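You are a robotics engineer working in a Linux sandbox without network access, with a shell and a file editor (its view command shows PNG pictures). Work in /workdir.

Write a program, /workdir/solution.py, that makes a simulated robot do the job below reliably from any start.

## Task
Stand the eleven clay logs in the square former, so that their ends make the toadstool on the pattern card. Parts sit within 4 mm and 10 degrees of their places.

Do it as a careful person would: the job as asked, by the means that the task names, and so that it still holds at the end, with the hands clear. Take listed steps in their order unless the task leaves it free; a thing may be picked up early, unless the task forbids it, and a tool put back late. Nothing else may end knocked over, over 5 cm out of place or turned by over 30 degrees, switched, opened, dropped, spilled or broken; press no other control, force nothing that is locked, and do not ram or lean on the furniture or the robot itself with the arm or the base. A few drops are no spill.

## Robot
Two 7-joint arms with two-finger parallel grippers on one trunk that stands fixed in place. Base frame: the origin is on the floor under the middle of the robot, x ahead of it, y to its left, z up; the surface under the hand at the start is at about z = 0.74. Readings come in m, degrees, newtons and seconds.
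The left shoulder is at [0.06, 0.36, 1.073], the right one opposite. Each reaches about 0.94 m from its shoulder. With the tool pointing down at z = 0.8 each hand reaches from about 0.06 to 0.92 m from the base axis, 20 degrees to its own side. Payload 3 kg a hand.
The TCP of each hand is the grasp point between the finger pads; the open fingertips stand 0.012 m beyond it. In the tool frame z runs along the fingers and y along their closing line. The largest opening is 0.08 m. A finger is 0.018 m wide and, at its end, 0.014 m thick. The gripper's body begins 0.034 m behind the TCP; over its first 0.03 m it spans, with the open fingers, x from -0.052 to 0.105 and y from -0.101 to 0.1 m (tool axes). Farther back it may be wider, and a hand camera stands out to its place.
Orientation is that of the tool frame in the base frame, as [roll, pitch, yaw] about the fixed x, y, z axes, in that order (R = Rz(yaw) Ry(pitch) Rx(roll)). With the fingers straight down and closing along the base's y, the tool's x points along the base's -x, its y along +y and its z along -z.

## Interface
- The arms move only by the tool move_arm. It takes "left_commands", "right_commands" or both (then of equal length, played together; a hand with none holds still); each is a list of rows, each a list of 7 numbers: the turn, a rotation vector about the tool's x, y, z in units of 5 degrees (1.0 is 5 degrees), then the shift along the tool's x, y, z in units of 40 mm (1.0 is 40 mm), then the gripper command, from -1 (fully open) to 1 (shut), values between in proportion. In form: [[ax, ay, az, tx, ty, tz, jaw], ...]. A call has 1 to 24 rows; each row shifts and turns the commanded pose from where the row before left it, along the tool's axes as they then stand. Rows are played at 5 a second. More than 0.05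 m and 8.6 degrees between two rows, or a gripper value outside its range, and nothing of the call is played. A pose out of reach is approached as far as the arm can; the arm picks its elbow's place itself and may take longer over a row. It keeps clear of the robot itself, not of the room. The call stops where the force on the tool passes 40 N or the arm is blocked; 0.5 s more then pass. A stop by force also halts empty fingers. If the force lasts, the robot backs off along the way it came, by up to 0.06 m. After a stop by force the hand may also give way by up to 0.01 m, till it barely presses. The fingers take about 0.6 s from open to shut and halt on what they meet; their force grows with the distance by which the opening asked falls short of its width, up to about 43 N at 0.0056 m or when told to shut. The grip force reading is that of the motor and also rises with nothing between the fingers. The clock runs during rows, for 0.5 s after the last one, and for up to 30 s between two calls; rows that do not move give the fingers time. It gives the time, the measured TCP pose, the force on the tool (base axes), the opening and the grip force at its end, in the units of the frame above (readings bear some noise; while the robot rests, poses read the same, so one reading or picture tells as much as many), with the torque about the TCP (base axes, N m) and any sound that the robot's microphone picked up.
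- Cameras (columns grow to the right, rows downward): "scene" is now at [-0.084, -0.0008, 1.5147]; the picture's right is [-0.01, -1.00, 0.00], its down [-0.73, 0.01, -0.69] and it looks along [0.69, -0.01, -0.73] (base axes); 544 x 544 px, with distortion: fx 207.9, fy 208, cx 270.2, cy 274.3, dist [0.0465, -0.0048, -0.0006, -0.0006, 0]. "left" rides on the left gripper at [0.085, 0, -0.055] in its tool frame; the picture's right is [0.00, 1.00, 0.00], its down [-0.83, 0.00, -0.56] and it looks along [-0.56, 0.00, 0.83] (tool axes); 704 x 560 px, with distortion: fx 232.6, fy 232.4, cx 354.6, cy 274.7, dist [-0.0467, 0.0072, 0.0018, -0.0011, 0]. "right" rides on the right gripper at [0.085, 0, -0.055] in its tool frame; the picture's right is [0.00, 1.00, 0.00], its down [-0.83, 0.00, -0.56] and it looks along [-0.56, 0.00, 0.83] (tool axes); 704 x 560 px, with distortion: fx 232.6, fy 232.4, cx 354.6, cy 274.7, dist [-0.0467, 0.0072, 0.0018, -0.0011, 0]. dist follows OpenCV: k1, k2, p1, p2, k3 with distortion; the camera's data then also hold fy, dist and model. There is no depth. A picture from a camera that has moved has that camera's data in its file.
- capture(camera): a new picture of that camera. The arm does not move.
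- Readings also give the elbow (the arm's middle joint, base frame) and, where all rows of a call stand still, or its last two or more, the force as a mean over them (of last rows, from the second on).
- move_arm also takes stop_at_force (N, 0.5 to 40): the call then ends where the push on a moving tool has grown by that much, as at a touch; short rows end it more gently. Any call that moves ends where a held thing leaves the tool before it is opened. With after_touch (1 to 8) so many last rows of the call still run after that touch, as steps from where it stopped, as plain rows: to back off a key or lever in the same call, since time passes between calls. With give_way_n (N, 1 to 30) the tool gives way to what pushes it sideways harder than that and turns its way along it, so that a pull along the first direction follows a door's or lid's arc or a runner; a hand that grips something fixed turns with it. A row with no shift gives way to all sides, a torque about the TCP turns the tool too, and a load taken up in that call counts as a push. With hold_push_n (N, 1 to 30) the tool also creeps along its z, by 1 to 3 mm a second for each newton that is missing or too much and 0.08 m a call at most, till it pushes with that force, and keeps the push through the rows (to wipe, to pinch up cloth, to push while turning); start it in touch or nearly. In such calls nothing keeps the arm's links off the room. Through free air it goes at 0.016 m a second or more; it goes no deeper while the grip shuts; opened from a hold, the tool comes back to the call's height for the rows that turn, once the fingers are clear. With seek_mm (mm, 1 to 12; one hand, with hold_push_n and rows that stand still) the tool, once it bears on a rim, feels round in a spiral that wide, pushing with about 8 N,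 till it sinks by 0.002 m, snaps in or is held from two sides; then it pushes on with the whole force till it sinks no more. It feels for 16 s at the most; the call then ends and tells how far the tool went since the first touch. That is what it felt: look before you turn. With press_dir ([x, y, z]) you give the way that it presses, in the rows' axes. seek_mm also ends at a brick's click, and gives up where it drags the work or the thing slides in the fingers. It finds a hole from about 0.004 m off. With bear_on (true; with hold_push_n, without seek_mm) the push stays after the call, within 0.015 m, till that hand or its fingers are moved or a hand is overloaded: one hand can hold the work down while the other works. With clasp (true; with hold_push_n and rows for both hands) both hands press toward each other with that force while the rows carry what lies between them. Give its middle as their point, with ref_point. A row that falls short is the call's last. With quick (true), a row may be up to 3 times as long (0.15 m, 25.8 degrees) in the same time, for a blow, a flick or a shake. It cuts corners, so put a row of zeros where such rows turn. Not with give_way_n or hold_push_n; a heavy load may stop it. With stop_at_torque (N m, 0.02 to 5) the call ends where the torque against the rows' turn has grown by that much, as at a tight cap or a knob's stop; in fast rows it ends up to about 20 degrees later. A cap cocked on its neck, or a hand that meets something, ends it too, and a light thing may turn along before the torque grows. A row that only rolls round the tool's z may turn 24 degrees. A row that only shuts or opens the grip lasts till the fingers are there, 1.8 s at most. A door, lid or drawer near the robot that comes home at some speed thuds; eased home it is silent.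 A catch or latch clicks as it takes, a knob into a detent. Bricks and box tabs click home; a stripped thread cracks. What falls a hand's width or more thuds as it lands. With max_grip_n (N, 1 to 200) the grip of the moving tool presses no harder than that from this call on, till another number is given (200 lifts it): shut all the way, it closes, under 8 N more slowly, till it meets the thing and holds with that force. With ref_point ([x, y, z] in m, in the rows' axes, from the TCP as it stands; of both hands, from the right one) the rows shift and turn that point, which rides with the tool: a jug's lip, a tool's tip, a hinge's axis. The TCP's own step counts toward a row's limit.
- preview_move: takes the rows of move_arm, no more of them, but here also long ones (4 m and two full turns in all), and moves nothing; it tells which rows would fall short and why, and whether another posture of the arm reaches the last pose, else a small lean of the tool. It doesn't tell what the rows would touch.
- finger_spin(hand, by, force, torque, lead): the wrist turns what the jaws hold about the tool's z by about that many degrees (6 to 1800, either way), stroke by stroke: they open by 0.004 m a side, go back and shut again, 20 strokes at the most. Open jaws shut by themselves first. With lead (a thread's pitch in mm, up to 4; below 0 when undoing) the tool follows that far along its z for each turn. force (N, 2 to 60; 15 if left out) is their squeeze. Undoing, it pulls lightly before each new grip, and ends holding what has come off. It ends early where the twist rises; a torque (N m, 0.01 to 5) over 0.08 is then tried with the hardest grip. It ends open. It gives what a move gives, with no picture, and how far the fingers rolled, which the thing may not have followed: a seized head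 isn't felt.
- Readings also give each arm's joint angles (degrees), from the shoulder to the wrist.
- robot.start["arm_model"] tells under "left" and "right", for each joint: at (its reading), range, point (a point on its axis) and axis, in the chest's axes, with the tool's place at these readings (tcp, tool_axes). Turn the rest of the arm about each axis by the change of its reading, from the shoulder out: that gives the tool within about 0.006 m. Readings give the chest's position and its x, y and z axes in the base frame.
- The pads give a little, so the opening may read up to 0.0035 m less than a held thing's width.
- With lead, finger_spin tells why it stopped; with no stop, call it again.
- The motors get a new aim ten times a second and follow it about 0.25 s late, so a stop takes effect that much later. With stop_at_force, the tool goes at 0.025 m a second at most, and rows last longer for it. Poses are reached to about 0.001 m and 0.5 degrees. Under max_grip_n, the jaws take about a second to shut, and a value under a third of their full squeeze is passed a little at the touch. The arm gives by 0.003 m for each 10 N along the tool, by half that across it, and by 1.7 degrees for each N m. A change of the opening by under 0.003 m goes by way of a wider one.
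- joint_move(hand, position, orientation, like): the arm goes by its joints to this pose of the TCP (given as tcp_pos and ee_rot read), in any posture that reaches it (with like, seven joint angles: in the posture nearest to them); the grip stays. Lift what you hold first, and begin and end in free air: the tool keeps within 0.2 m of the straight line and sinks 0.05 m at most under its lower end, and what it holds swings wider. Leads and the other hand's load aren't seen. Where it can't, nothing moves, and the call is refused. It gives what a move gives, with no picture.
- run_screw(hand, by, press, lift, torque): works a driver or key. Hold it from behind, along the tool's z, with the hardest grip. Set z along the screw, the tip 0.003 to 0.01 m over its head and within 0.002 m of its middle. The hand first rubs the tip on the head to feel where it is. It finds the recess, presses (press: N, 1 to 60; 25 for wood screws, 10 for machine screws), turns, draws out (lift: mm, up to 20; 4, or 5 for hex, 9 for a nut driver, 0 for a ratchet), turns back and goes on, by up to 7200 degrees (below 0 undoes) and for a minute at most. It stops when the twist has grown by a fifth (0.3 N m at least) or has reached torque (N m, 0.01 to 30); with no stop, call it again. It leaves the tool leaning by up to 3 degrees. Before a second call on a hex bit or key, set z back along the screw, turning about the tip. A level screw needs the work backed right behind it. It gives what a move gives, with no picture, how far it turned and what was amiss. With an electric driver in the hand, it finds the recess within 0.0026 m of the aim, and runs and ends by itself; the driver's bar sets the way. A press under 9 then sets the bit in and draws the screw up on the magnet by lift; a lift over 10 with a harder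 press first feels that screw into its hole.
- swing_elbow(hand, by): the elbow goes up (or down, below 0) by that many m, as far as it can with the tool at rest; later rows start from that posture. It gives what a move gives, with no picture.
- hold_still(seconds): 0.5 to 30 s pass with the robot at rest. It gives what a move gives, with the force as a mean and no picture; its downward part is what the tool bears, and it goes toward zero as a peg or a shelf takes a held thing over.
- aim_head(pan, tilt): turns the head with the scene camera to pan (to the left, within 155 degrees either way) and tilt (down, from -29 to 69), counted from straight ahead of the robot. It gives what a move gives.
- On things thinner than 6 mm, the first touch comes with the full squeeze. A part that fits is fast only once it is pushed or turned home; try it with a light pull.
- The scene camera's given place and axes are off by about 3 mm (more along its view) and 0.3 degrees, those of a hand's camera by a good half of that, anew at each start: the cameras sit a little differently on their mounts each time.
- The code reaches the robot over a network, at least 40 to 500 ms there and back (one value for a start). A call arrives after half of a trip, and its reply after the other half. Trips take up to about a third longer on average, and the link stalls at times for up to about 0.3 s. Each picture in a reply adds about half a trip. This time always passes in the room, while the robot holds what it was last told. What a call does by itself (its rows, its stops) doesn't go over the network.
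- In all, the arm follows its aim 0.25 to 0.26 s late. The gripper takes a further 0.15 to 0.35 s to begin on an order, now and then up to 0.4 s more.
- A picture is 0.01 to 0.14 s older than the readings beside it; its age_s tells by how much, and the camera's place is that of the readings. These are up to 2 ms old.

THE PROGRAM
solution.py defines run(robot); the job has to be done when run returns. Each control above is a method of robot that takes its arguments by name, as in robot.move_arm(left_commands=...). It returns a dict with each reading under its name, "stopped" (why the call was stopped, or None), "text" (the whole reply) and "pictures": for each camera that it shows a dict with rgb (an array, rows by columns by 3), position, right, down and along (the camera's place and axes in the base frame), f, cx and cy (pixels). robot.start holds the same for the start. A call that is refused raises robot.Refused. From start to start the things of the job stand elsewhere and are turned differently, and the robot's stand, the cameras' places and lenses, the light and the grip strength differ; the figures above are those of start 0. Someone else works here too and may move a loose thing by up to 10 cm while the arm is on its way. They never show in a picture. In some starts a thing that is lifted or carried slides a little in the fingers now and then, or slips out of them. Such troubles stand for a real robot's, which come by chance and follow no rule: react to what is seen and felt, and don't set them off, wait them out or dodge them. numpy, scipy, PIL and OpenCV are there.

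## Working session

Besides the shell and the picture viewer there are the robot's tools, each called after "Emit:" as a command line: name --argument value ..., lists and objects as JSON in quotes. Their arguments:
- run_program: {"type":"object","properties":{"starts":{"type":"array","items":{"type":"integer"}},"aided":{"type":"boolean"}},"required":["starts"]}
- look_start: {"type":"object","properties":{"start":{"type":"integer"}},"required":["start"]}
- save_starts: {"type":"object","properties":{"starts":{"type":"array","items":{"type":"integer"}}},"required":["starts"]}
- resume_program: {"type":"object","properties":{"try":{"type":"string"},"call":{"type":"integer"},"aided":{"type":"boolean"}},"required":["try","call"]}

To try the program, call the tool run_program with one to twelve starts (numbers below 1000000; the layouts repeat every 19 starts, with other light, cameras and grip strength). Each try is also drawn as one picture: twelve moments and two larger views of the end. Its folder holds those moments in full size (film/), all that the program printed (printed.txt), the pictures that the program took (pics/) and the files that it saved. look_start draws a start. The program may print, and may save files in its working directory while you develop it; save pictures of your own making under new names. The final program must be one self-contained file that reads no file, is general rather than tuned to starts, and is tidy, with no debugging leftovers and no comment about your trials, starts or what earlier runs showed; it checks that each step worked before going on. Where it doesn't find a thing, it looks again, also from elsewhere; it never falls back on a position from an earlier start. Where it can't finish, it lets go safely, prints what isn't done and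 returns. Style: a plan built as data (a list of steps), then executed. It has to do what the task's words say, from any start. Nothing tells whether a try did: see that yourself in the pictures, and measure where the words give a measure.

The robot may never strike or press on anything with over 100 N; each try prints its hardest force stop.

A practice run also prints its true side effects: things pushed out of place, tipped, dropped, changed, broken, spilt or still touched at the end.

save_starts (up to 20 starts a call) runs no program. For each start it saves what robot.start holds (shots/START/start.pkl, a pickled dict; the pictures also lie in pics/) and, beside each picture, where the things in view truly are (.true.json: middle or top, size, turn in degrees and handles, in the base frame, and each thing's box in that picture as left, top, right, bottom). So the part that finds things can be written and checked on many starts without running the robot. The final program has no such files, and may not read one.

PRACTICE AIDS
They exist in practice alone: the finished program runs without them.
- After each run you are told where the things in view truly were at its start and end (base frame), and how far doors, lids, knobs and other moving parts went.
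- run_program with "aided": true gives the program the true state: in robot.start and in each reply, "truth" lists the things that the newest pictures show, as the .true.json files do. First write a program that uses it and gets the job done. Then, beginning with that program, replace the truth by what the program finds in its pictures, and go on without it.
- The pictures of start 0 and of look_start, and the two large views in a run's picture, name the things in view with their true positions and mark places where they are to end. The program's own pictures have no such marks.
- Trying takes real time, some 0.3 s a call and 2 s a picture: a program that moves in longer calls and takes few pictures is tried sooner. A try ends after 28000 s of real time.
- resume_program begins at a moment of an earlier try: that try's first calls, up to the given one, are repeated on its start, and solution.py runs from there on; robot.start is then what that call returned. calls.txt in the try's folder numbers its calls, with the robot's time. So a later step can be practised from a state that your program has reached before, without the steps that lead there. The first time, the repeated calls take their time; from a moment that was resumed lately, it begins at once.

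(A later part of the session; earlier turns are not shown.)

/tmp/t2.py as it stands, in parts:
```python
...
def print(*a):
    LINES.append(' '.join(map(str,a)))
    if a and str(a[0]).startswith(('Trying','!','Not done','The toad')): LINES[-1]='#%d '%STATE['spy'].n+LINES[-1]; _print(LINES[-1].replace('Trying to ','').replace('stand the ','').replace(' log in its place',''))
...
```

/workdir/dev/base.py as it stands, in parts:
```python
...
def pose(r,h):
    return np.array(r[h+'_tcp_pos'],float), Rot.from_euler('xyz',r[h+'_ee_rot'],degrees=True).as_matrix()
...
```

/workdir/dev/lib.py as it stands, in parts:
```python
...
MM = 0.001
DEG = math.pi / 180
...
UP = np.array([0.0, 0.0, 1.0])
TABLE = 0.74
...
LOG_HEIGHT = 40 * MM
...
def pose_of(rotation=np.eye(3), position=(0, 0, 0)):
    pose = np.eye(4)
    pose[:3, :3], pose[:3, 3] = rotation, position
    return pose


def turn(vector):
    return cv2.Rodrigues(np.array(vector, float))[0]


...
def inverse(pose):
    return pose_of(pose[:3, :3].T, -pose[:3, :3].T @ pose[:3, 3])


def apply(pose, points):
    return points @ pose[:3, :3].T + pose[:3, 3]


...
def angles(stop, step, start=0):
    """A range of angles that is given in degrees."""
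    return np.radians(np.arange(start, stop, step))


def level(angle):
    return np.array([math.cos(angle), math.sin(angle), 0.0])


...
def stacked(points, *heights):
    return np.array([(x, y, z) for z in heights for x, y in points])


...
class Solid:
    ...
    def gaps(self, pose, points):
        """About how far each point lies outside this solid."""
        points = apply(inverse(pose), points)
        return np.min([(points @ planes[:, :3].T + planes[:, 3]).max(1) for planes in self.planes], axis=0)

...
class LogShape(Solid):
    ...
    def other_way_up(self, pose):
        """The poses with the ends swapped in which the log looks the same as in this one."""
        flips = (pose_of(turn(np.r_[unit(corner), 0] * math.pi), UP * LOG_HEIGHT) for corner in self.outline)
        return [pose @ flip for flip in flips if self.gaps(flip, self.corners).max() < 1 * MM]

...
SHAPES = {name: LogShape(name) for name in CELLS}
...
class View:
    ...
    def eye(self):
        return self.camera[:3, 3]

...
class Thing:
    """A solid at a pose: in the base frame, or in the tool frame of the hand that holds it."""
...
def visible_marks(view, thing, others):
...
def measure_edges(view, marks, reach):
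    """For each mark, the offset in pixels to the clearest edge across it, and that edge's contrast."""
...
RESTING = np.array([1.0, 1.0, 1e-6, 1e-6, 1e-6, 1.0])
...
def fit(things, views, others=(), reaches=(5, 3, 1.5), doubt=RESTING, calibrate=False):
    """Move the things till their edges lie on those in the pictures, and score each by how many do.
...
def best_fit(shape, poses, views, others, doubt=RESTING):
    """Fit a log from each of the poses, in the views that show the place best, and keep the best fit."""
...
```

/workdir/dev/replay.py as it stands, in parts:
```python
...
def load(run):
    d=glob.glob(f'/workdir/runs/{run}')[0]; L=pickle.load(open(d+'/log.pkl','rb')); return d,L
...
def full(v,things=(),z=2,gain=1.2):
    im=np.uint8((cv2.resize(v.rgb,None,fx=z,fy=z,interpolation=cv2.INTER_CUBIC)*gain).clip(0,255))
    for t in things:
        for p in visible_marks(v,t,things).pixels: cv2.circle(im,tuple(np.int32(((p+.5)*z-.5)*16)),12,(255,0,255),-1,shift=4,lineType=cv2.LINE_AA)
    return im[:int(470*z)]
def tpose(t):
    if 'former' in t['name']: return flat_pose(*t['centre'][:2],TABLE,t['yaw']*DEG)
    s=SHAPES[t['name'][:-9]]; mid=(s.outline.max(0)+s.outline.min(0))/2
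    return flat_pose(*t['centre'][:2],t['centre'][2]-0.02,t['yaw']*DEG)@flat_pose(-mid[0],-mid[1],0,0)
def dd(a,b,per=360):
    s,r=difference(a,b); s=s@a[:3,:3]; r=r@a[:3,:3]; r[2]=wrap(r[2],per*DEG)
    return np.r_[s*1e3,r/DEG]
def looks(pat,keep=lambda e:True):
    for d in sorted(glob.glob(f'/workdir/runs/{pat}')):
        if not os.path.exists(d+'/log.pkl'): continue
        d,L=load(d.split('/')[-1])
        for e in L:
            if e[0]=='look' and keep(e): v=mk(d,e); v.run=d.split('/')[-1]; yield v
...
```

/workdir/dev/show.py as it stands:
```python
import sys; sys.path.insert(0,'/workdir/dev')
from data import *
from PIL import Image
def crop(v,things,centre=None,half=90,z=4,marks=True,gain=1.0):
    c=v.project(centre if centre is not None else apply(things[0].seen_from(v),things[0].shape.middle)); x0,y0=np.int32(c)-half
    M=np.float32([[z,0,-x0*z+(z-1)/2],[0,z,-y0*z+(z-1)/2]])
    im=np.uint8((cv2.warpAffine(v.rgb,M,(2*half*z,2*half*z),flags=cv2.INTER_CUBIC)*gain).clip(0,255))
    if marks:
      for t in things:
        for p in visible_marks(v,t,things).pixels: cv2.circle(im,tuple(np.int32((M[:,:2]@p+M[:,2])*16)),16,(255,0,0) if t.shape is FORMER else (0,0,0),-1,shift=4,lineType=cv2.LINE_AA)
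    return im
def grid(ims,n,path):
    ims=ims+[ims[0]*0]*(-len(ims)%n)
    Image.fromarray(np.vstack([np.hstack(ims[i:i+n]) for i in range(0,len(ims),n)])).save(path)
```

Emit:
run_program --starts '[82,83,84,85,86,87]' --aided true

```text
start 82: the program ran to its end; ended at 139 s after 49 calls; force stops 0; side effects: none; picture: runs/030_start82/film.png
truly, at the start (base frame, m): square cane former middle [0.69, -0.019, 0.756], turned -111.0 degrees; dark green clay log middle [0.689, -0.149, 0.76], turned 179.0 degrees; light green clay log middle [0.68, -0.205, 0.76], turned 66.0 degrees; small blue clay log middle [0.554, 0.087, 0.76], turned -13.0 degrees; cream clay log middle [0.683, -0.28, 0.76], turned 28.0 degrees; large blue clay log middle [0.762, -0.359, 0.76], turned -47.0 degrees; brown clay log middle [0.531, -0.166, 0.76], turned 145.0 degrees; small red clay log middle [0.824, -0.171, 0.76], turned 78.0 degrees; large red clay log middle [0.837, -0.015, 0.76], turned 156.0 degrees; medium red clay log middle [0.539, -0.005, 0.76], turned 142.0 degrees; yellow clay log middle [0.73, 0.114, 0.76], turned 49.0 degrees; curved blue clay log middle [0.606, -0.16, 0.76], turned 93.0 degrees; blue garden seat middle [0.649, 0.31, 0.755], turned -102.0 degrees; picket fence middle [0.702, 0.307, 0.755], turned -84.0 degrees; stone well middle [0.587, 0.31, 0.75], turned -90.0 degrees; picket fence middle [0.749, 0.307, 0.755], turned -95.0 degrees
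truly, at the end (base frame, m): square cane former middle [0.69, -0.019, 0.756], turned -111.0 degrees; dark green clay log middle [0.689, -0.149, 0.76], turned 179.0 degrees; light green clay log middle [0.68, -0.205, 0.76], turned 66.0 degrees; small blue clay log middle [0.554, 0.087, 0.76], turned -13.0 degrees; cream clay log middle [0.683, -0.28, 0.76], turned 28.0 degrees; large blue clay log middle [0.762, -0.359, 0.76], turned -47.0 degrees; brown clay log middle [0.531, -0.166, 0.76], turned 145.0 degrees; large red clay log middle [0.837, -0.015, 0.76], turned 156.0 degrees; medium red clay log middle [0.539, -0.005, 0.76], turned 142.0 degrees; yellow clay log middle [0.73, 0.114, 0.76], turned 49.0 degrees; curved blue clay log middle [0.606, -0.16, 0.76], turned 93.0 degrees; garden base middle [0.632, 0.562, 0.753], turned -90.0 degrees; tiny orange toadstool middle [0.482, 0.447, 0.758], turned -90.0 degrees; rose arch middle [0.655, 0.384, 0.768], turned -82.0 degrees; tiny yellow toadstool middle [0.532, 0.377, 0.758], turned -90.0 degrees; orange snail middle [0.596, 0.383, 0.756], turned -70.0 degrees

start 83: the program ran to its end; ended at 129 s after 41 calls; force stops 0; side effects: none; picture: runs/030_start83/film.png
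truly, at the start (base frame, m): square cane former middle [0.763, 0.036, 0.756], turned -70.0 degrees; dark green clay log middle [0.638, 0.172, 0.76], turned -148.0 degrees; light green clay log middle [0.541, 0.348, 0.76], turned 104.0 degrees; small blue clay log middle [0.603, 0.247, 0.76], turned 75.0 degrees; cream clay log middle [0.575, 0.08, 0.76], turned 54.0 degrees; large blue clay log middle [0.812, -0.084, 0.76], turned 163.0 degrees; brown clay log middle [0.579, 0.031, 0.76], turned 157.0 degrees; small red clay log middle [0.692, -0.079, 0.76], turned 95.0 degrees; large red clay log middle [0.753, 0.149, 0.76], turned 167.0 degrees; medium red clay log middle [0.638, 0.104, 0.76], turned 117.0 degrees; yellow clay log middle [0.745, 0.319, 0.76], turned -73.0 degrees; curved blue clay log middle [0.564, 0.149, 0.76], turned 33.0 degrees; tiny purple toadstool middle [0.519, 0.462, 0.758], turned -90.0 degrees; stone well middle [0.587, 0.46, 0.75], turned -90.0 degrees; blue garden seat middle [0.649, 0.46, 0.755], turned -102.0 degrees; tiny yellow toadstool middle [0.532, 0.527, 0.758], turned -90.0 degrees
truly, at the end (base frame, m): square cane former middle [0.763, 0.036, 0.756], turned -70.0 degrees; dark green clay log middle [0.638, 0.172, 0.76], turned -148.0 degrees; light green clay log middle [0.541, 0.348, 0.76], turned 104.0 degrees; small blue clay log middle [0.603, 0.247, 0.76], turned 75.0 degrees; cream clay log middle [0.575, 0.08, 0.76], turned 54.0 degrees; large blue clay log middle [0.812, -0.084, 0.76], turned 163.0 degrees; brown clay log middle [0.579, 0.031, 0.76], turned 157.0 degrees; small red clay log middle [0.692, -0.079, 0.76], turned 95.0 degrees; large red clay log middle [0.753, 0.149, 0.76], turned 167.0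 degrees; medium red clay log middle [0.638, 0.104, 0.76], turned 117.0 degrees; yellow clay log middle [0.745, 0.319, 0.76], turned -73.0 degrees; curved blue clay log middle [0.564, 0.149, 0.76], turned 33.0 degrees; tiny yellow toadstool middle [0.532, 0.527, 0.758], turned -90.0 degrees; rose arch middle [0.655, 0.534, 0.768], turned -82.0 degrees; orange snail middle [0.596, 0.533, 0.756], turned -70.0 degrees; tiny orange toadstool middle [0.482, 0.597, 0.758], turned -90.0 degrees

start 84: the program ran to its end; ended at 135 s after 48 calls; force stops 0; side effects: none; picture: runs/030_start84/film.png
truly, at the start (base frame, m): square cane former middle [0.697, 0.161, 0.756], turned -31.0 degrees; dark green clay log middle [0.528, -0.108, 0.76], turned 79.0 degrees; light green clay log middle [0.429, 0.111, 0.76], turned -35.0 degrees; small blue clay log middle [0.652, -0.061, 0.76], turned 129.0 degrees; cream clay log middle [0.499, 0.062, 0.76], turned -45.0 degrees; large blue clay log middle [0.627, -0.181, 0.76], turned 62.0 degrees; brown clay log middle [0.489, 0.297, 0.76], turned -108.0 degrees; small red clay log middle [0.685, 0.304, 0.76], turned 56.0 degrees; large red clay log middle [0.687, 0.03, 0.76], turned 166.0 degrees; medium red clay log middle [0.709, -0.159, 0.76], turned 103.0 degrees; yellow clay log middle [0.755, -0.018, 0.76], turned 170.0 degrees; curved blue clay log middle [0.553, 0.171, 0.76], turned -73.0 degrees; tiny purple toadstool middle [0.469, 0.412, 0.758], turned -90.0 degrees; baking pin middle [0.622, -0.335, 0.818], turned -90.0 degrees; baking pin middle [0.672, -0.335, 0.818], turned -90.0 degrees; stone well middle [0.537, 0.41, 0.75], turned -90.0 degrees
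truly, at the end (base frame, m): square cane former middle [0.697, 0.161, 0.756], turned -31.0 degrees; dark green clay log middle [0.528, -0.108, 0.76], turned 79.0 degrees; light green clay log middle [0.429, 0.111, 0.76], turned -35.0 degrees; small blue clay log middle [0.652, -0.061, 0.76], turned 129.0 degrees; cream clay log middle [0.499, 0.062, 0.76], turned -45.0 degrees; large blue clay log middle [0.627, -0.181, 0.76], turned 62.0 degrees; brown clay log middle [0.489, 0.297, 0.76], turned -108.0 degrees; small red clay log middle [0.685, 0.304, 0.76], turned 56.0 degrees; large red clay log middle [0.687, 0.03, 0.76], turned 166.0 degrees; medium red clay log middle [0.709, -0.159, 0.76], turned 103.0 degrees; yellow clay log middle [0.755, -0.018, 0.76], turned 170.0 degrees; curved blue clay log middle [0.553, 0.171, 0.76], turned -73.0 degrees; rose arch middle [0.605, 0.484, 0.768], turned -82.0 degrees; orange snail middle [0.546, 0.483, 0.756], turned -70.0 degrees; tiny purple toadstool middle [0.469, 0.412, 0.758], turned -90.0 degrees; tiny yellow toadstool middle [0.482, 0.477, 0.758], turned -90.0 degrees

start 85: the program ran to its end; ended at 119 s after 41 calls; force stops 0; side effects: none; picture: runs/030_start85/film.png
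truly, at the start (base frame, m): square cane former middle [0.738, 0.1, 0.756], turned -114.0 degrees; dark green clay log middle [0.503, -0.25, 0.76], turned -166.0 degrees; light green clay log middle [0.597, 0.179, 0.76], turned 148.0 degrees; small blue clay log middle [0.778, -0.027, 0.76], turned 140.0 degrees; cream clay log middle [0.665, -0.158, 0.76], turned 43.0 degrees; large blue clay log middle [0.673, -0.27, 0.76], turned -141.0 degrees; brown clay log middle [0.466, -0.062, 0.76], turned 83.0 degrees; small red clay log middle [0.603, 0.012, 0.76], turned -114.0 degrees; large red clay log middle [0.546, -0.001, 0.76], turned 69.0 degrees; medium red clay log middle [0.677, -0.096, 0.76], turned -63.0 degrees; yellow clay log middle [0.479, 0.085, 0.76], turned 133.0 degrees; curved blue clay log middle [0.725, -0.224, 0.76], turned 103.0 degrees; blue garden seat middle [0.599, 0.36, 0.755], turned -102.0 degrees; picket fence middle [0.652, 0.357, 0.755], turned -84.0 degrees; stone well middle [0.537, 0.36, 0.75], turned -90.0 degrees; picket fence middle [0.699, 0.357, 0.755], turned -95.0 degrees
truly, at the end (base frame, m): square cane former middle [0.738, 0.1, 0.756], turned -114.0 degrees; dark green clay log middle [0.503, -0.25, 0.76], turned -166.0 degrees; light green clay log middle [0.597, 0.179, 0.76], turned 148.0 degrees; small blue clay log middle [0.778, -0.027, 0.76], turned 140.0 degrees; cream clay log middle [0.665, -0.158, 0.76], turned 43.0 degrees; large blue clay log middle [0.673, -0.27, 0.76], turned -141.0 degrees; brown clay log middle [0.466, -0.062, 0.76], turned 83.0 degrees; small red clay log middle [0.603, 0.012, 0.76], turned -114.0 degrees; large red clay log middle [0.546, -0.001, 0.76], turned 69.0 degrees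; medium red clay log middle [0.677, -0.096, 0.76], turned -63.0 degrees; yellow clay log middle [0.479, 0.085, 0.76], turned 133.0 degrees; curved blue clay log middle [0.725, -0.224, 0.76], turned 103.0 degrees; baking pin middle [0.672, -0.385, 0.818], turned -90.0 degrees; baking pin middle [0.722, -0.385, 0.818], turned -90.0 degrees; drilled pin block middle [0.672, -0.385, 0.754], turned -90.0 degrees; baking pin middle [0.622, -0.385, 0.818], turned -90.0 degrees

start 86: the program ran to its end; ended at 140 s after 48 calls; force stops 0; side effects: none; picture: runs/030_start86/film.png
truly, at the start (base frame, m): square cane former middle [0.643, -0.013, 0.756], turned 101.0 degrees; dark green clay log middle [0.489, -0.109, 0.76], turned -13.0 degrees; light green clay log middle [0.557, 0.124, 0.76], turned 54.0 degrees; small blue clay log middle [0.756, -0.048, 0.76], turned 24.0 degrees; cream clay log middle [0.726, -0.155, 0.76], turned -122.0 degrees; large blue clay log middle [0.801, -0.27, 0.76], turned 154.0 degrees; brown clay log middle [0.531, -0.046, 0.76], turned -62.0 degrees; small red clay log middle [0.761, 0.008, 0.76], turned 123.0 degrees; large red clay log middle [0.527, 0.219, 0.76], turned -129.0 degrees; medium red clay log middle [0.634, 0.097, 0.76], turned -85.0 degrees; yellow clay log middle [0.424, 0.067, 0.76], turned 106.0 degrees; curved blue clay log middle [0.622, -0.125, 0.76], turned 54.0 degrees; blue garden seat middle [0.599, 0.36, 0.755], turned -102.0 degrees; picket fence middle [0.652, 0.357, 0.755], turned -84.0 degrees; baking pin middle [0.622, -0.385, 0.818], turned -90.0 degrees; stone well middle [0.537, 0.36, 0.75], turned -90.0 degrees
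truly, at the end (base frame, m): square cane former middle [0.643, -0.013, 0.756], turned 101.0 degrees; dark green clay log middle [0.489, -0.109, 0.76], turned -13.0 degrees; light green clay log middle [0.557, 0.124, 0.76], turned 54.0 degrees; small blue clay log middle [0.756, -0.048, 0.76], turned 24.0 degrees; cream clay log middle [0.726, -0.155, 0.76], turned -122.0 degrees; large blue clay log middle [0.801, -0.27, 0.76], turned 154.0 degrees; brown clay log middle [0.531, -0.046, 0.76], turned -62.0 degrees; small red clay log middle [0.761, 0.008, 0.76], turned 123.0 degrees; large red clay log middle [0.527, 0.219, 0.76], turned -129.0 degrees; medium red clay log middle [0.634, 0.097, 0.76], turned -85.0 degrees; yellow clay log middle [0.424, 0.067, 0.76], turned 106.0 degrees; curved blue clay log middle [0.622, -0.125, 0.76], turned 54.0 degrees; garden base middle [0.582, 0.612, 0.753], turned -90.0 degrees; rose arch middle [0.605, 0.434, 0.768], turned -82.0 degrees; orange snail middle [0.546, 0.434, 0.756], turned -70.0 degrees; tiny orange toadstool middle [0.432, 0.497, 0.758], turned -90.0 degrees

start 87: the program ran to its end; ended at 128 s after 47 calls; force stops 0; side effects: none; picture: runs/030_start87/film.png
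truly, at the start (base frame, m): square cane former middle [0.688, -0.001, 0.756], turned -67.0 degrees; dark green clay log middle [0.629, 0.15, 0.76], turned -38.0 degrees; light green clay log middle [0.825, -0.097, 0.76], turned 74.0 degrees; small blue clay log middle [0.802, -0.02, 0.76], turned 41.0 degrees; cream clay log middle [0.748, 0.174, 0.76], turned 82.0 degrees; large blue clay log middle [0.566, 0.04, 0.76], turned 2.0 degrees; brown clay log middle [0.737, 0.115, 0.76], turned -179.0 degrees; small red clay log middle [0.712, 0.288, 0.76], turned -92.0 degrees; large red clay log middle [0.817, 0.271, 0.76], turned -59.0 degrees; medium red clay log middle [0.473, 0.08, 0.76], turned 61.0 degrees; yellow clay log middle [0.576, 0.09, 0.76], turned -82.0 degrees; curved blue clay log middle [0.709, -0.111, 0.76], turned -82.0 degrees; tiny purple toadstool middle [0.519, 0.412, 0.758], turned -90.0 degrees; stone well middle [0.587, 0.41, 0.75], turned -90.0 degrees; blue garden seat middle [0.649, 0.41, 0.755], turned -102.0 degrees; baking pin middle [0.672, -0.335, 0.818], turned -90.0 degrees
truly, at the end (base frame, m): square cane former middle [0.688, -0.001, 0.756], turned -67.0 degrees; dark green clay log middle [0.629, 0.15, 0.76], turned -38.0 degrees; light green clay log middle [0.825, -0.097, 0.76], turned 74.0 degrees; small blue clay log middle [0.802, -0.02, 0.76], turned 41.0 degrees; cream clay log middle [0.748, 0.174, 0.76], turned 82.0 degrees; large blue clay log middle [0.488, 0.026, 0.76], turned 7.0 degrees; brown clay log middle [0.737, 0.115, 0.76], turned -179.0 degrees; small red clay log middle [0.712, 0.288, 0.76], turned -92.0 degrees; large red clay log middle [0.817, 0.271, 0.76], turned -59.0 degrees; medium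 red clay log middle [0.473, 0.08, 0.76], turned 61.0 degrees; yellow clay log middle [0.576, 0.09, 0.76], turned -82.0 degrees; curved blue clay log middle [0.709, -0.111, 0.76], turned -82.0 degrees; pattern card middle [0.971, 0.029, 0.873], turned -92.0 degrees; tiny yellow toadstool middle [0.532, 0.477, 0.758], turned -90.0 degrees; rose arch middle [0.655, 0.484, 0.768], turned -82.0 degrees; orange snail middle [0.596, 0.484, 0.756], turned -70.0 degrees
```

```bash
cd /workdir/dev; export OMP_NUM_THREADS=1; cat > e49.py <<'E'
from replay import *
import sys
ims=[]; P={'yellow':[],'curved blue':[]}
DOUBT=np.array([.003,.003,.003,1e-6,1e-6,5*DEG])
for v in looks('030*',lambda e:e[-1]=='overhead'):
    name=min(P,key=lambda n:np.linalg.norm(v.logs[n].pose[:2,3]-v.eye[:2]))
    log=v.logs[name]; s=log.shape; out=[]
    for doubt in (RESTING,DOUBT):
        r=[]
        for p in (log.pose,s.other_way_up(log.pose)[0]):
            q=Thing(s,p); fit([q],[v],v.things,(7,4,2.5,1.5,1.5),doubt); r.append(q)
        out.append('%.2f %+.2f'%(r[0].score,r[0].score-r[1].score))
    print(v.run,v.n,'%-12s'%name,*out,dd(log.pose,r[0].pose)[[0,1,2,5]])
    ims.append(crop(v,[r[0]],centre=apply(log.pose,UP*.04),half=80,z=2,gain=1.2,marks=False))
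    m=visible_marks(v,r[0],v.things); off,con=measure_edges(v,m,2.5); k=(m.points[:,2]>.0399)&(con>3)
    rays=v.rays((m.pixels+m.normals*off[:,None])[k]); z=r[0].pose[2,3]+.04
    P[name].append(apply(inverse(r[0].pose),v.eye+rays*((z-v.eye[2])/rays[:,2])[:,None]))
grid(ims[::5][:12],6,'/tmp/a.png'); pickle.dump(P,open('/tmp/P.pkl','wb'))
E
python e49.py
```

```text
030_start82 21 yellow       0.48 -0.08 0.82 +0.02 [-0.54 -0.43  2.5   0.59]
030_start82 23 yellow       0.56 +0.04 0.78 -0.03 [-0.24 -0.23  2.18  0.44]
030_start82 25 yellow       0.61 +0.00 0.86 +0.08 [-0.4  -0.21  2.69  0.61]
030_start82 30 yellow       0.56 -0.02 0.82 +0.01 [-0.45  0.02  2.75  0.54]
030_start82 32 yellow       0.59 -0.05 0.85 +0.07 [-0.34 -0.22  2.36  0.64]
030_start82 34 yellow       0.67 -0.02 0.87 +0.12 [0.07 0.2  1.77 0.57]
030_start82 37 curved blue  0.63 +0.02 0.84 +0.05 [-0.1  -0.13  2.38 -0.21]
030_start82 39 curved blue  0.55 -0.04 0.84 +0.08 [-0.3  -0.26  2.83 -0.14]
030_start82 41 curved blue  0.57 -0.06 0.84 +0.07 [-0.31 -0.3   2.59 -0.07]
030_start82 45 curved blue  0.72 +0.04 0.85 +0.07 [ 0.08 -0.64  1.58 -0.12]
030_start82 47 curved blue  0.78 +0.08 0.86 +0.09 [ 0.34 -0.11  1.2  -0.05]
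030_start82 49 curved blue  0.68 +0.04 0.82 +0.06 [ 0.19 -0.16  1.48 -0.21]
030_start83 22 yellow       0.65 -0.02 0.86 +0.04 [ 0.21 -0.76  1.87  1.11]
030_start83 24 yellow       0.63 -0.03 0.87 +0.06 [ 0.18 -0.17  1.96  1.18]
030_start83 26 yellow       0.62 -0.01 0.85 +0.01 [-0.37 -0.46  1.95  1.15]
030_start83 29 curved blue  0.56 -0.05 0.86 +0.07 [-0.24 -0.16  2.44 -0.78]
030_start83 31 curved blue  0.57 -0.05 0.85 +0.07 [ 0.02 -0.34  2.25 -0.74]
030_start83 33 curved blue  0.66 -0.02 0.83 +0.06 [ 0.29  0.1   1.64 -0.83]
030_start83 36 curved blue  0.61 -0.01 0.84 +0.09 [-0.   -0.31  2.02 -0.83]
030_start83 39 curved blue  0.55 -0.01 0.82 -0.00 [-0.02 -0.    2.79 -0.76]
030_start83 41 curved blue  0.55 -0.05 0.87 +0.07 [-0.32  0.01  3.13 -0.73]
030_start84 20 yellow       0.58 -0.05 0.87 +0.08 [ 0.1  -0.32  2.24  0.74]
030_start84 22 yellow       0.55 -0.06 0.85 +0.07 [-0.06 -0.24  2.81  0.72]
030_start84 24 yellow       0.57 -0.06 0.86 +0.07 [-0.1  -0.07  2.27  0.73]
030_start84 30 yellow       0.57 -0.04 0.86 +0.05 [ 0.48 -0.06  2.46  0.65]
030_start84 32 yellow       0.56 -0.05 0.83 +0.04 [ 0.11 -0.09  2.5   0.62]
030_start84 34 yellow       0.56 -0.05 0.87 +0.07 [0.21 0.05 2.7  0.76]
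030_start84 36 curved blue  0.56 -0.07 0.86 +0.08 [-0.1  -0.99  2.34 -0.7 ]
030_start84 38 curved blue  0.70 +0.05 0.82 +0.07 [ 0.53 -0.26  1.68 -0.29]
030_start84 40 curved blue  0.76 +0.12 0.83 +0.12 [-0.14  0.07  1.21 -0.32]
030_start84 43 curved blue  0.76 +0.11 0.84 +0.13 [-0.16  0.04  1.27 -0.15]
030_start84 46 curved blue  0.56 -0.05 0.86 +0.10 [ 0.18 -0.93  2.6  -0.67]
030_start84 48 curved blue  0.62 -0.00 0.85 +0.07 [ 0.35 -0.59  2.2  -0.65]
030_start85 20 yellow       0.64 +0.01 0.85 +0.06 [-0.1  -0.31  1.96  0.66]
030_start85 22 yellow       0.65 +0.01 0.84 +0.04 [-0.03  0.05  1.97  0.62]
030_start85 24 yellow       0.55 -0.04 0.85 +0.06 [-0.24  0.24  2.84  0.63]
030_start85 29 yellow       0.56 -0.04 0.85 +0.05 [-0.14  0.11  2.85  0.72]
030_start85 31 yellow       0.57 -0.05 0.86 +0.07 [-0.45 -0.09  2.36  0.6 ]
030_start85 33 yellow       0.60 -0.03 0.84 +0.06 [-0.19 -0.32  2.18  0.74]
030_start85 37 curved blue  0.71 +0.01 0.84 +0.04 [ 0.25 -0.18  1.51 -0.34]
030_start85 39 curved blue  0.75 +0.01 0.86 +0.07 [ 0.72 -0.15  1.23 -0.27]
030_start85 41 curved blue  0.60 +0.10 0.87 +0.10 [ 0.11  0.37  2.55 -0.42]
030_start86 20 yellow       0.61 -0.04 0.87 +0.08 [-0.04 -0.49  2.06  0.64]
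030_start86 22 yellow       0.61 -0.03 0.86 +0.07 [ 0.04 -0.31  1.95  0.59]
030_start86 24 yellow       0.57 -0.03 0.84 +0.02 [0.15 0.05 2.37 0.49]
030_start86 29 yellow       0.57 -0.05 0.87 +0.06 [-0.11 -0.17  2.71  0.6 ]
030_start86 31 yellow       0.56 -0.04 0.86 +0.07 [ 0.11 -0.4   2.99  0.62]
030_start86 33 yellow       0.58 -0.05 0.86 +0.07 [ 0.07 -0.39  2.36  0.57]
030_start86 36 curved blue  0.53 -0.07 0.82 +0.03 [ 0.02 -0.07  2.48 -0.56]
030_start86 38 curved blue  0.56 -0.05 0.84 +0.08 [ 0.3  -0.05  2.59 -0.52]
030_start86 40 curved blue  0.58 -0.06 0.85 +0.08 [ 0.13 -0.19  2.25 -0.55]
030_start86 44 curved blue  0.62 -0.01 0.84 +0.07 [-0.02 -0.29  1.71 -0.59]
030_start86 46 curved blue  0.74 +0.07 0.83 +0.07 [ 0.26  0.15  1.28 -0.66]
030_start86 48 curved blue  0.56 -0.03 0.87 +0.09 [-0.2   0.04  2.15 -0.63]
030_start87 20 yellow       0.58 -0.06 0.86 +0.06 [-0.33  0.23  2.18  0.16]
030_start87 22 yellow       0.57 -0.04 0.83 +0.02 [-0.71 -0.35  2.25  0.21]
030_start87 24 yellow       0.57 -0.05 0.86 +0.06 [-0.23 -0.69  2.51  0.15]
030_start87 28 yellow       0.59 -0.05 0.85 +0.05 [-0.17 -0.17  2.21  0.13]
030_start87 30 yellow       0.60 -0.04 0.86 +0.07 [-0.35  0.16  1.9   0.23]
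030_start87 32 yellow       0.63 -0.03 0.86 +0.08 [-0.46 -0.66  1.79  0.32]
030_start87 35 curved blue  0.56 -0.02 0.83 +0.02 [ 0.29 -0.12  2.66 -0.95]
030_start87 37 curved blue  0.55 -0.03 0.83 +0.04 [ 0.26 -0.12  2.69 -0.95]
030_start87 39 curved blue  0.58 -0.04 0.84 +0.05 [ 0.2  -0.28  2.12 -0.94]
030_start87 43 curved blue  0.54 -0.03 0.82 +0.02 [ 0.18  0.07  2.72 -1.15]
030_start87 45 curved blue  0.56 -0.05 0.83 +0.07 [-0.48 -0.4   2.25 -0.85]
030_start87 47 curved blue  0.56 -0.07 0.86 +0.09 [ 0.14 -0.9   2.56 -0.99]
```

View /tmp/a.png

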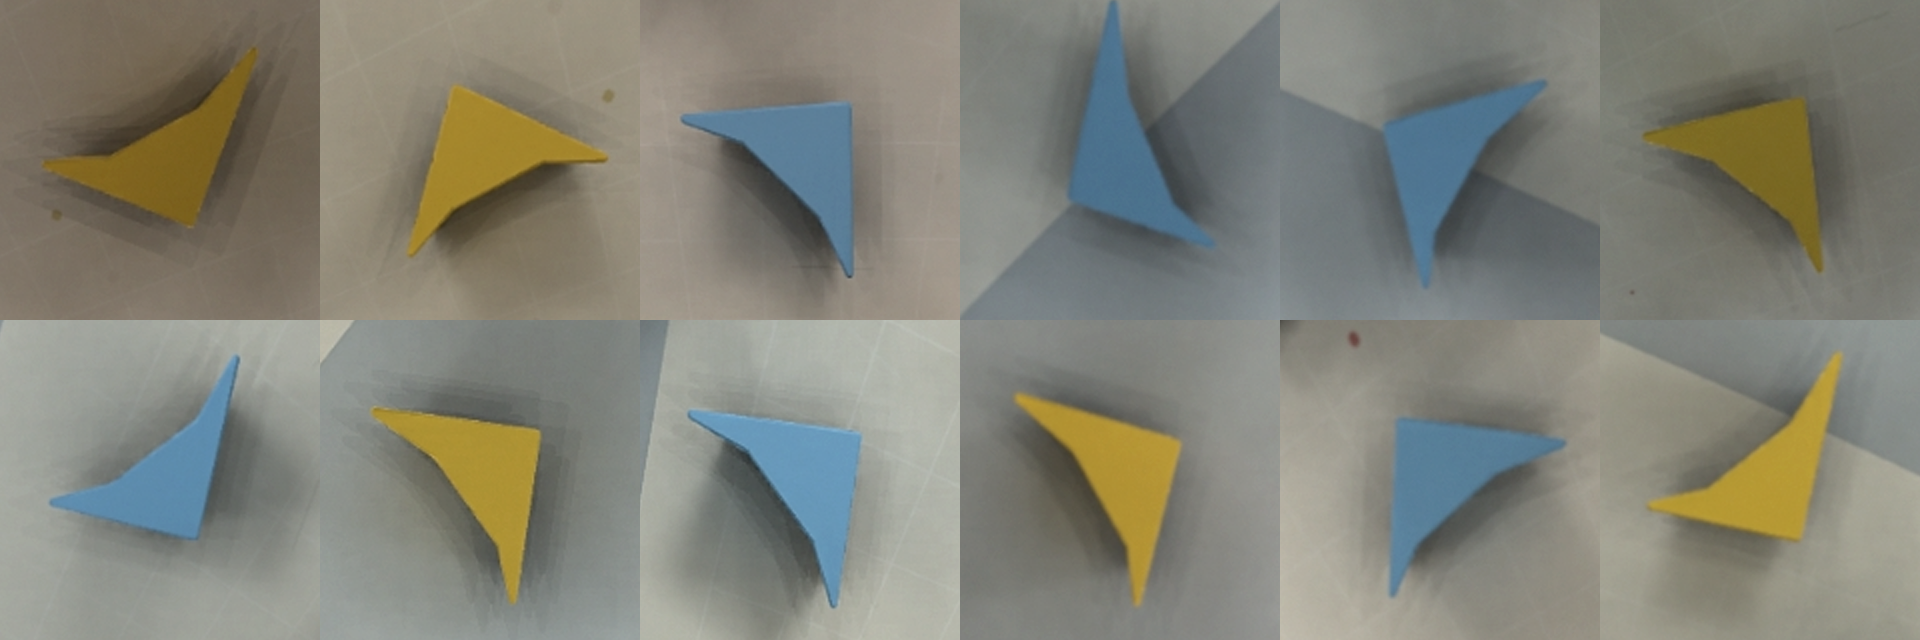

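```bash
cd /workdir/dev; export OMP_NUM_THREADS=1; cat > e50.py <<'E'
from replay import *
P=pickle.load(open('/tmp/P.pkl','rb')); ims=[]
for n,pts in P.items():
    im=np.full((900,900,3),255,np.uint8); s=SHAPES[n]; c=(s.outline.max(0)+s.outline.min(0))/2
    f=lambda p:np.int32(((p[...,:2]-c)*(1,-1)*32000+450)*16)
    for p in np.vstack(pts): cv2.circle(im,tuple(map(int,f(p))),14,(0,0,0),-1,shift=4,lineType=cv2.LINE_AA)
    cv2.polylines(im,[f(s.outline)],True,(255,0,0),1,cv2.LINE_AA,4)
    cv2.polylines(im,[f(apply(s.other_way_up(np.eye(4))[0],stacked(s.outline,0)))],True,(0,160,255),1,cv2.LINE_AA,4)
    ims.append(im)
grid(ims,2,'/tmp/a.png')
E
python e50.py
```

```text
(no output)
```

View /tmp/a.png

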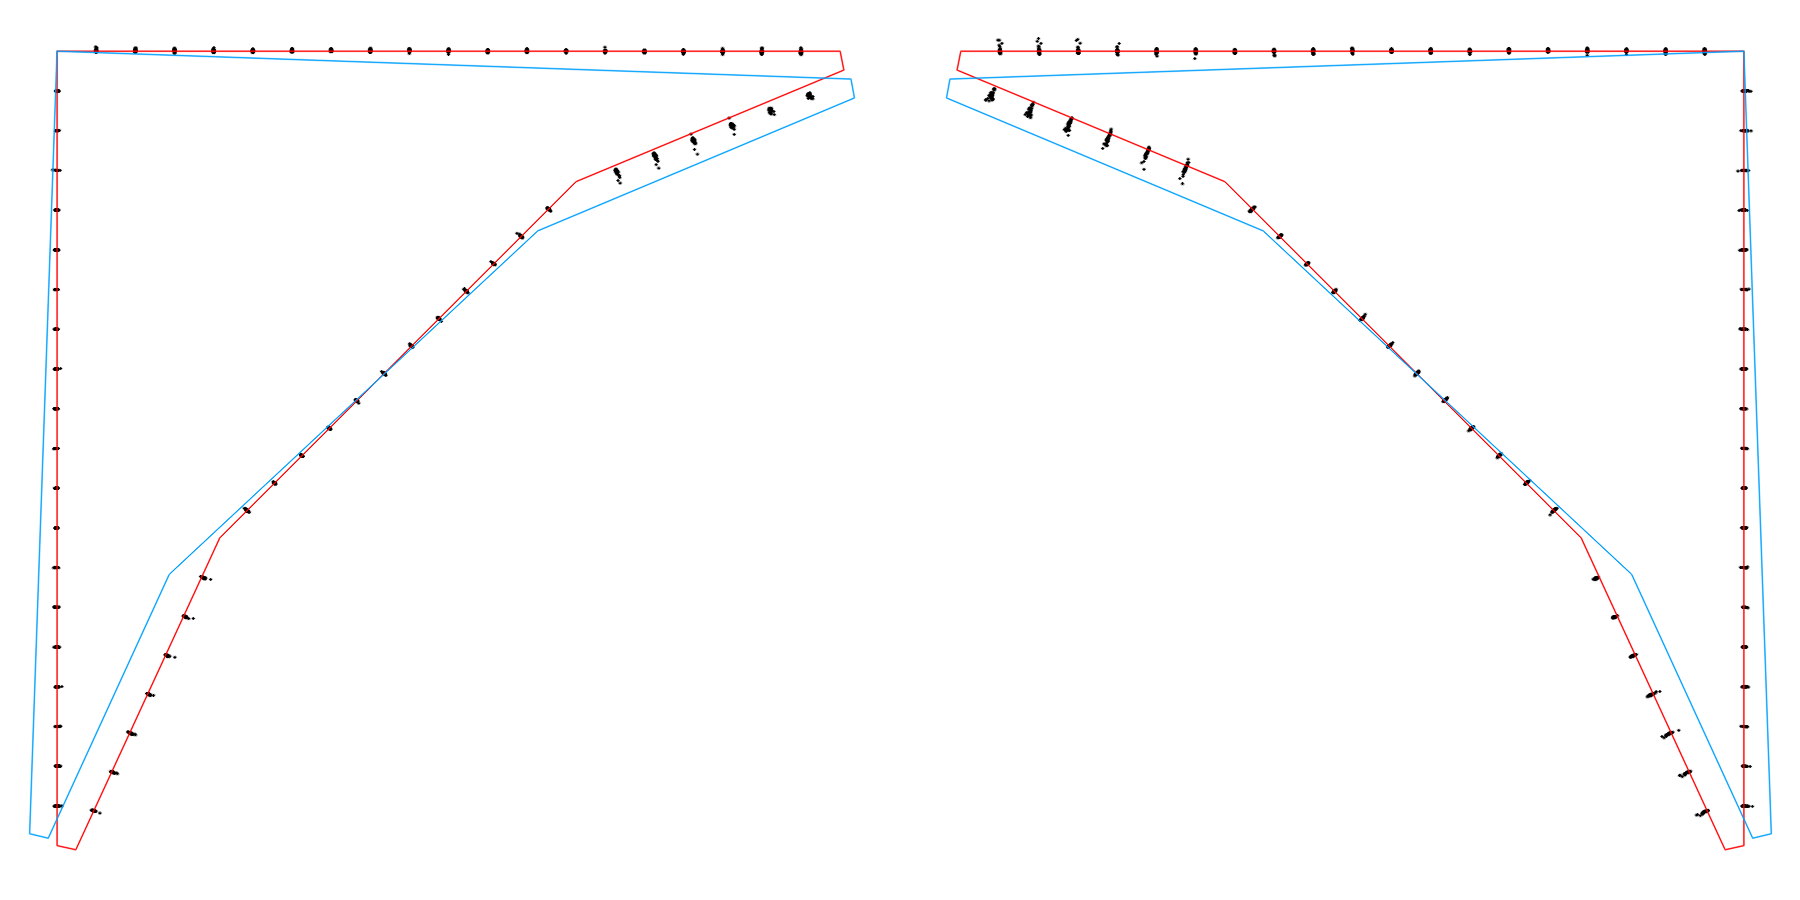

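```bash
cd /workdir/dev; export OMP_NUM_THREADS=1; cat > e51.py <<'E'
from replay import *
from scipy.optimize import minimize
from scipy.spatial import cKDTree
def ring(o,n=60): return np.linspace(o,np.roll(o,-1,0),n).reshape(-1,2)
for n,s in SHAPES.items():
    A=ring(s.outline,400); T=cKDTree(A); B=ring(s.outline,12)*(1,-1)
    def f(p):
        c,si=math.cos(p[0]),math.sin(p[0]); return T.query(B@np.array([[c,si],[-si,c]])+p[1:]*.01)[0].max()*1e3
    best=min((minimize(f,[a,0,0],method='Nelder-Mead',options=dict(initial_simplex=np.array([a,0,0])+np.vstack([np.zeros(3),np.eye(3)*.1]))) for a in angles(360,20)),key=lambda r:r.fun)
    # flips through the centroid
    g=min((s.gaps(pose_of(turn(level(a)*math.pi),UP*LOG_HEIGHT),s.corners).max()*1e3,a/DEG) for a in angles(180,1))
    print('%-12s'%n,'%.2f'%best.fun,'axis %.1f'%(best.x[0]/2/DEG%180),best.x[1:]*10,' through centroid %.2f at %.0f'%g)
E
python e51.py
```

```text
yellow       0.30 axis 135.7 [0.13 0.11]  through centroid 0.25 at 135
curved blue  0.30 axis 44.3 [-0.13  0.11]  through centroid 0.25 at 45
large red    2.75 axis 20.2 [ 0.76 -0.07]  through centroid 2.96 at 18
small red    1.65 axis 141.6 [ 0.13 -0.35]  through centroid 1.69 at 142
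medium red   1.32 axis 92.4 [-0.86 -0.14]  through centroid 1.40 at 153
brown        0.68 axis 90.2 [0.31 0.02]  through centroid 0.93 at 90
small blue   0.81 axis 124.6 [0.03 0.04]  through centroid 1.02 at 124
cream        1.68 axis 38.9 [-0.43 -0.1 ]  through centroid 1.52 at 86
large blue   3.24 axis 7.5 [-1.1  -0.35]  through centroid 3.28 at 6
dark green   2.99 axis 3.7 [-2.38  0.4 ]  through centroid 3.80 at 89
light green  2.93 axis 7.9 [1.73 0.  ]  through centroid 3.73 at 89
```

```bash
cd /workdir/dev; export OMP_NUM_THREADS=1; cat > e52.py <<'E'
from replay import *
import sys
def flips(s,tol=1.8*MM):
    c=[(s.gaps(f,s.corners).max(),f) for a in angles(180,1) for f in [pose_of(turn(level(a)*math.pi),UP*LOG_HEIGHT)]]
    g,f=min(c,key=lambda p:p[0]); return f if g<tol else None
F={n:flips(s) for n,s in SHAPES.items()}
R=[]
for pat in sys.argv[1:]:
  groups=[]
  for v in looks(pat,lambda e:e[-1]=='look_at'):
    if groups and groups[-1][-1].run==v.run and v.n-groups[-1][-1].n<5 and len(groups[-1])<4: groups[-1].append(v)
    else: groups.append([v])
  for vs in groups:
    v=vs[0]; T={}
    for w in vs: T.update(w.truth)
    mid=np.mean([apply(w.camera,UP*.16) for w in vs],0)
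    for name in F:
        if F[name] is None or name not in T or T[name]['tilt']>3: continue
        tp=tpose(T[name]); s=SHAPES[name]
        if abs(tp[2,3]-TABLE)>.002 or np.linalg.norm(mid[:2]-tp[:2,3])>.07 or len(vs)<3: continue
        tp[2,3]=TABLE
        others=[t for t in v.things if t.shape is not s and not t.held]
        g=best_fit(s,[tp],vs,others).pose
        good=best_fit(s,[g],vs,others); bad=best_fit(s,[g@F[name]],vs,others)
        R.append((name,good.score-bad.score,np.linalg.norm(mid[:2]-tp[:2,3])))
for n in F:
    a=np.array([r[1] for r in R if r[0]==n])
    if len(a): print('%-12s'%n,np.sort(a))
E
python e52.py '019*' '02[0-3]*' > /tmp/o1 & python e52.py '02[4-79]*' > /tmp/o2; wait; cat /tmp/o1 /tmp/o2
```

```text
yellow       [-0.04 -0.02 -0.01]
curved blue  [-0.05 -0.02 -0.02 -0.    0.    0.01  0.02]
small red    [0.27 0.28 0.29 0.3  0.32]
medium red   [0.15 0.15 0.26 0.26 0.27 0.27 0.28 0.33 0.41]
brown        [0.01 0.08 0.09]
small blue   [0.03 0.11 0.17 0.22]
cream        [0.39]
yellow       [-0.02  0.    0.01]
curved blue  [-0.    0.01  0.01]
small red    [0.22 0.29 0.45]
medium red   [0.31]
small blue   [0.11 0.11 0.2  0.24]
```

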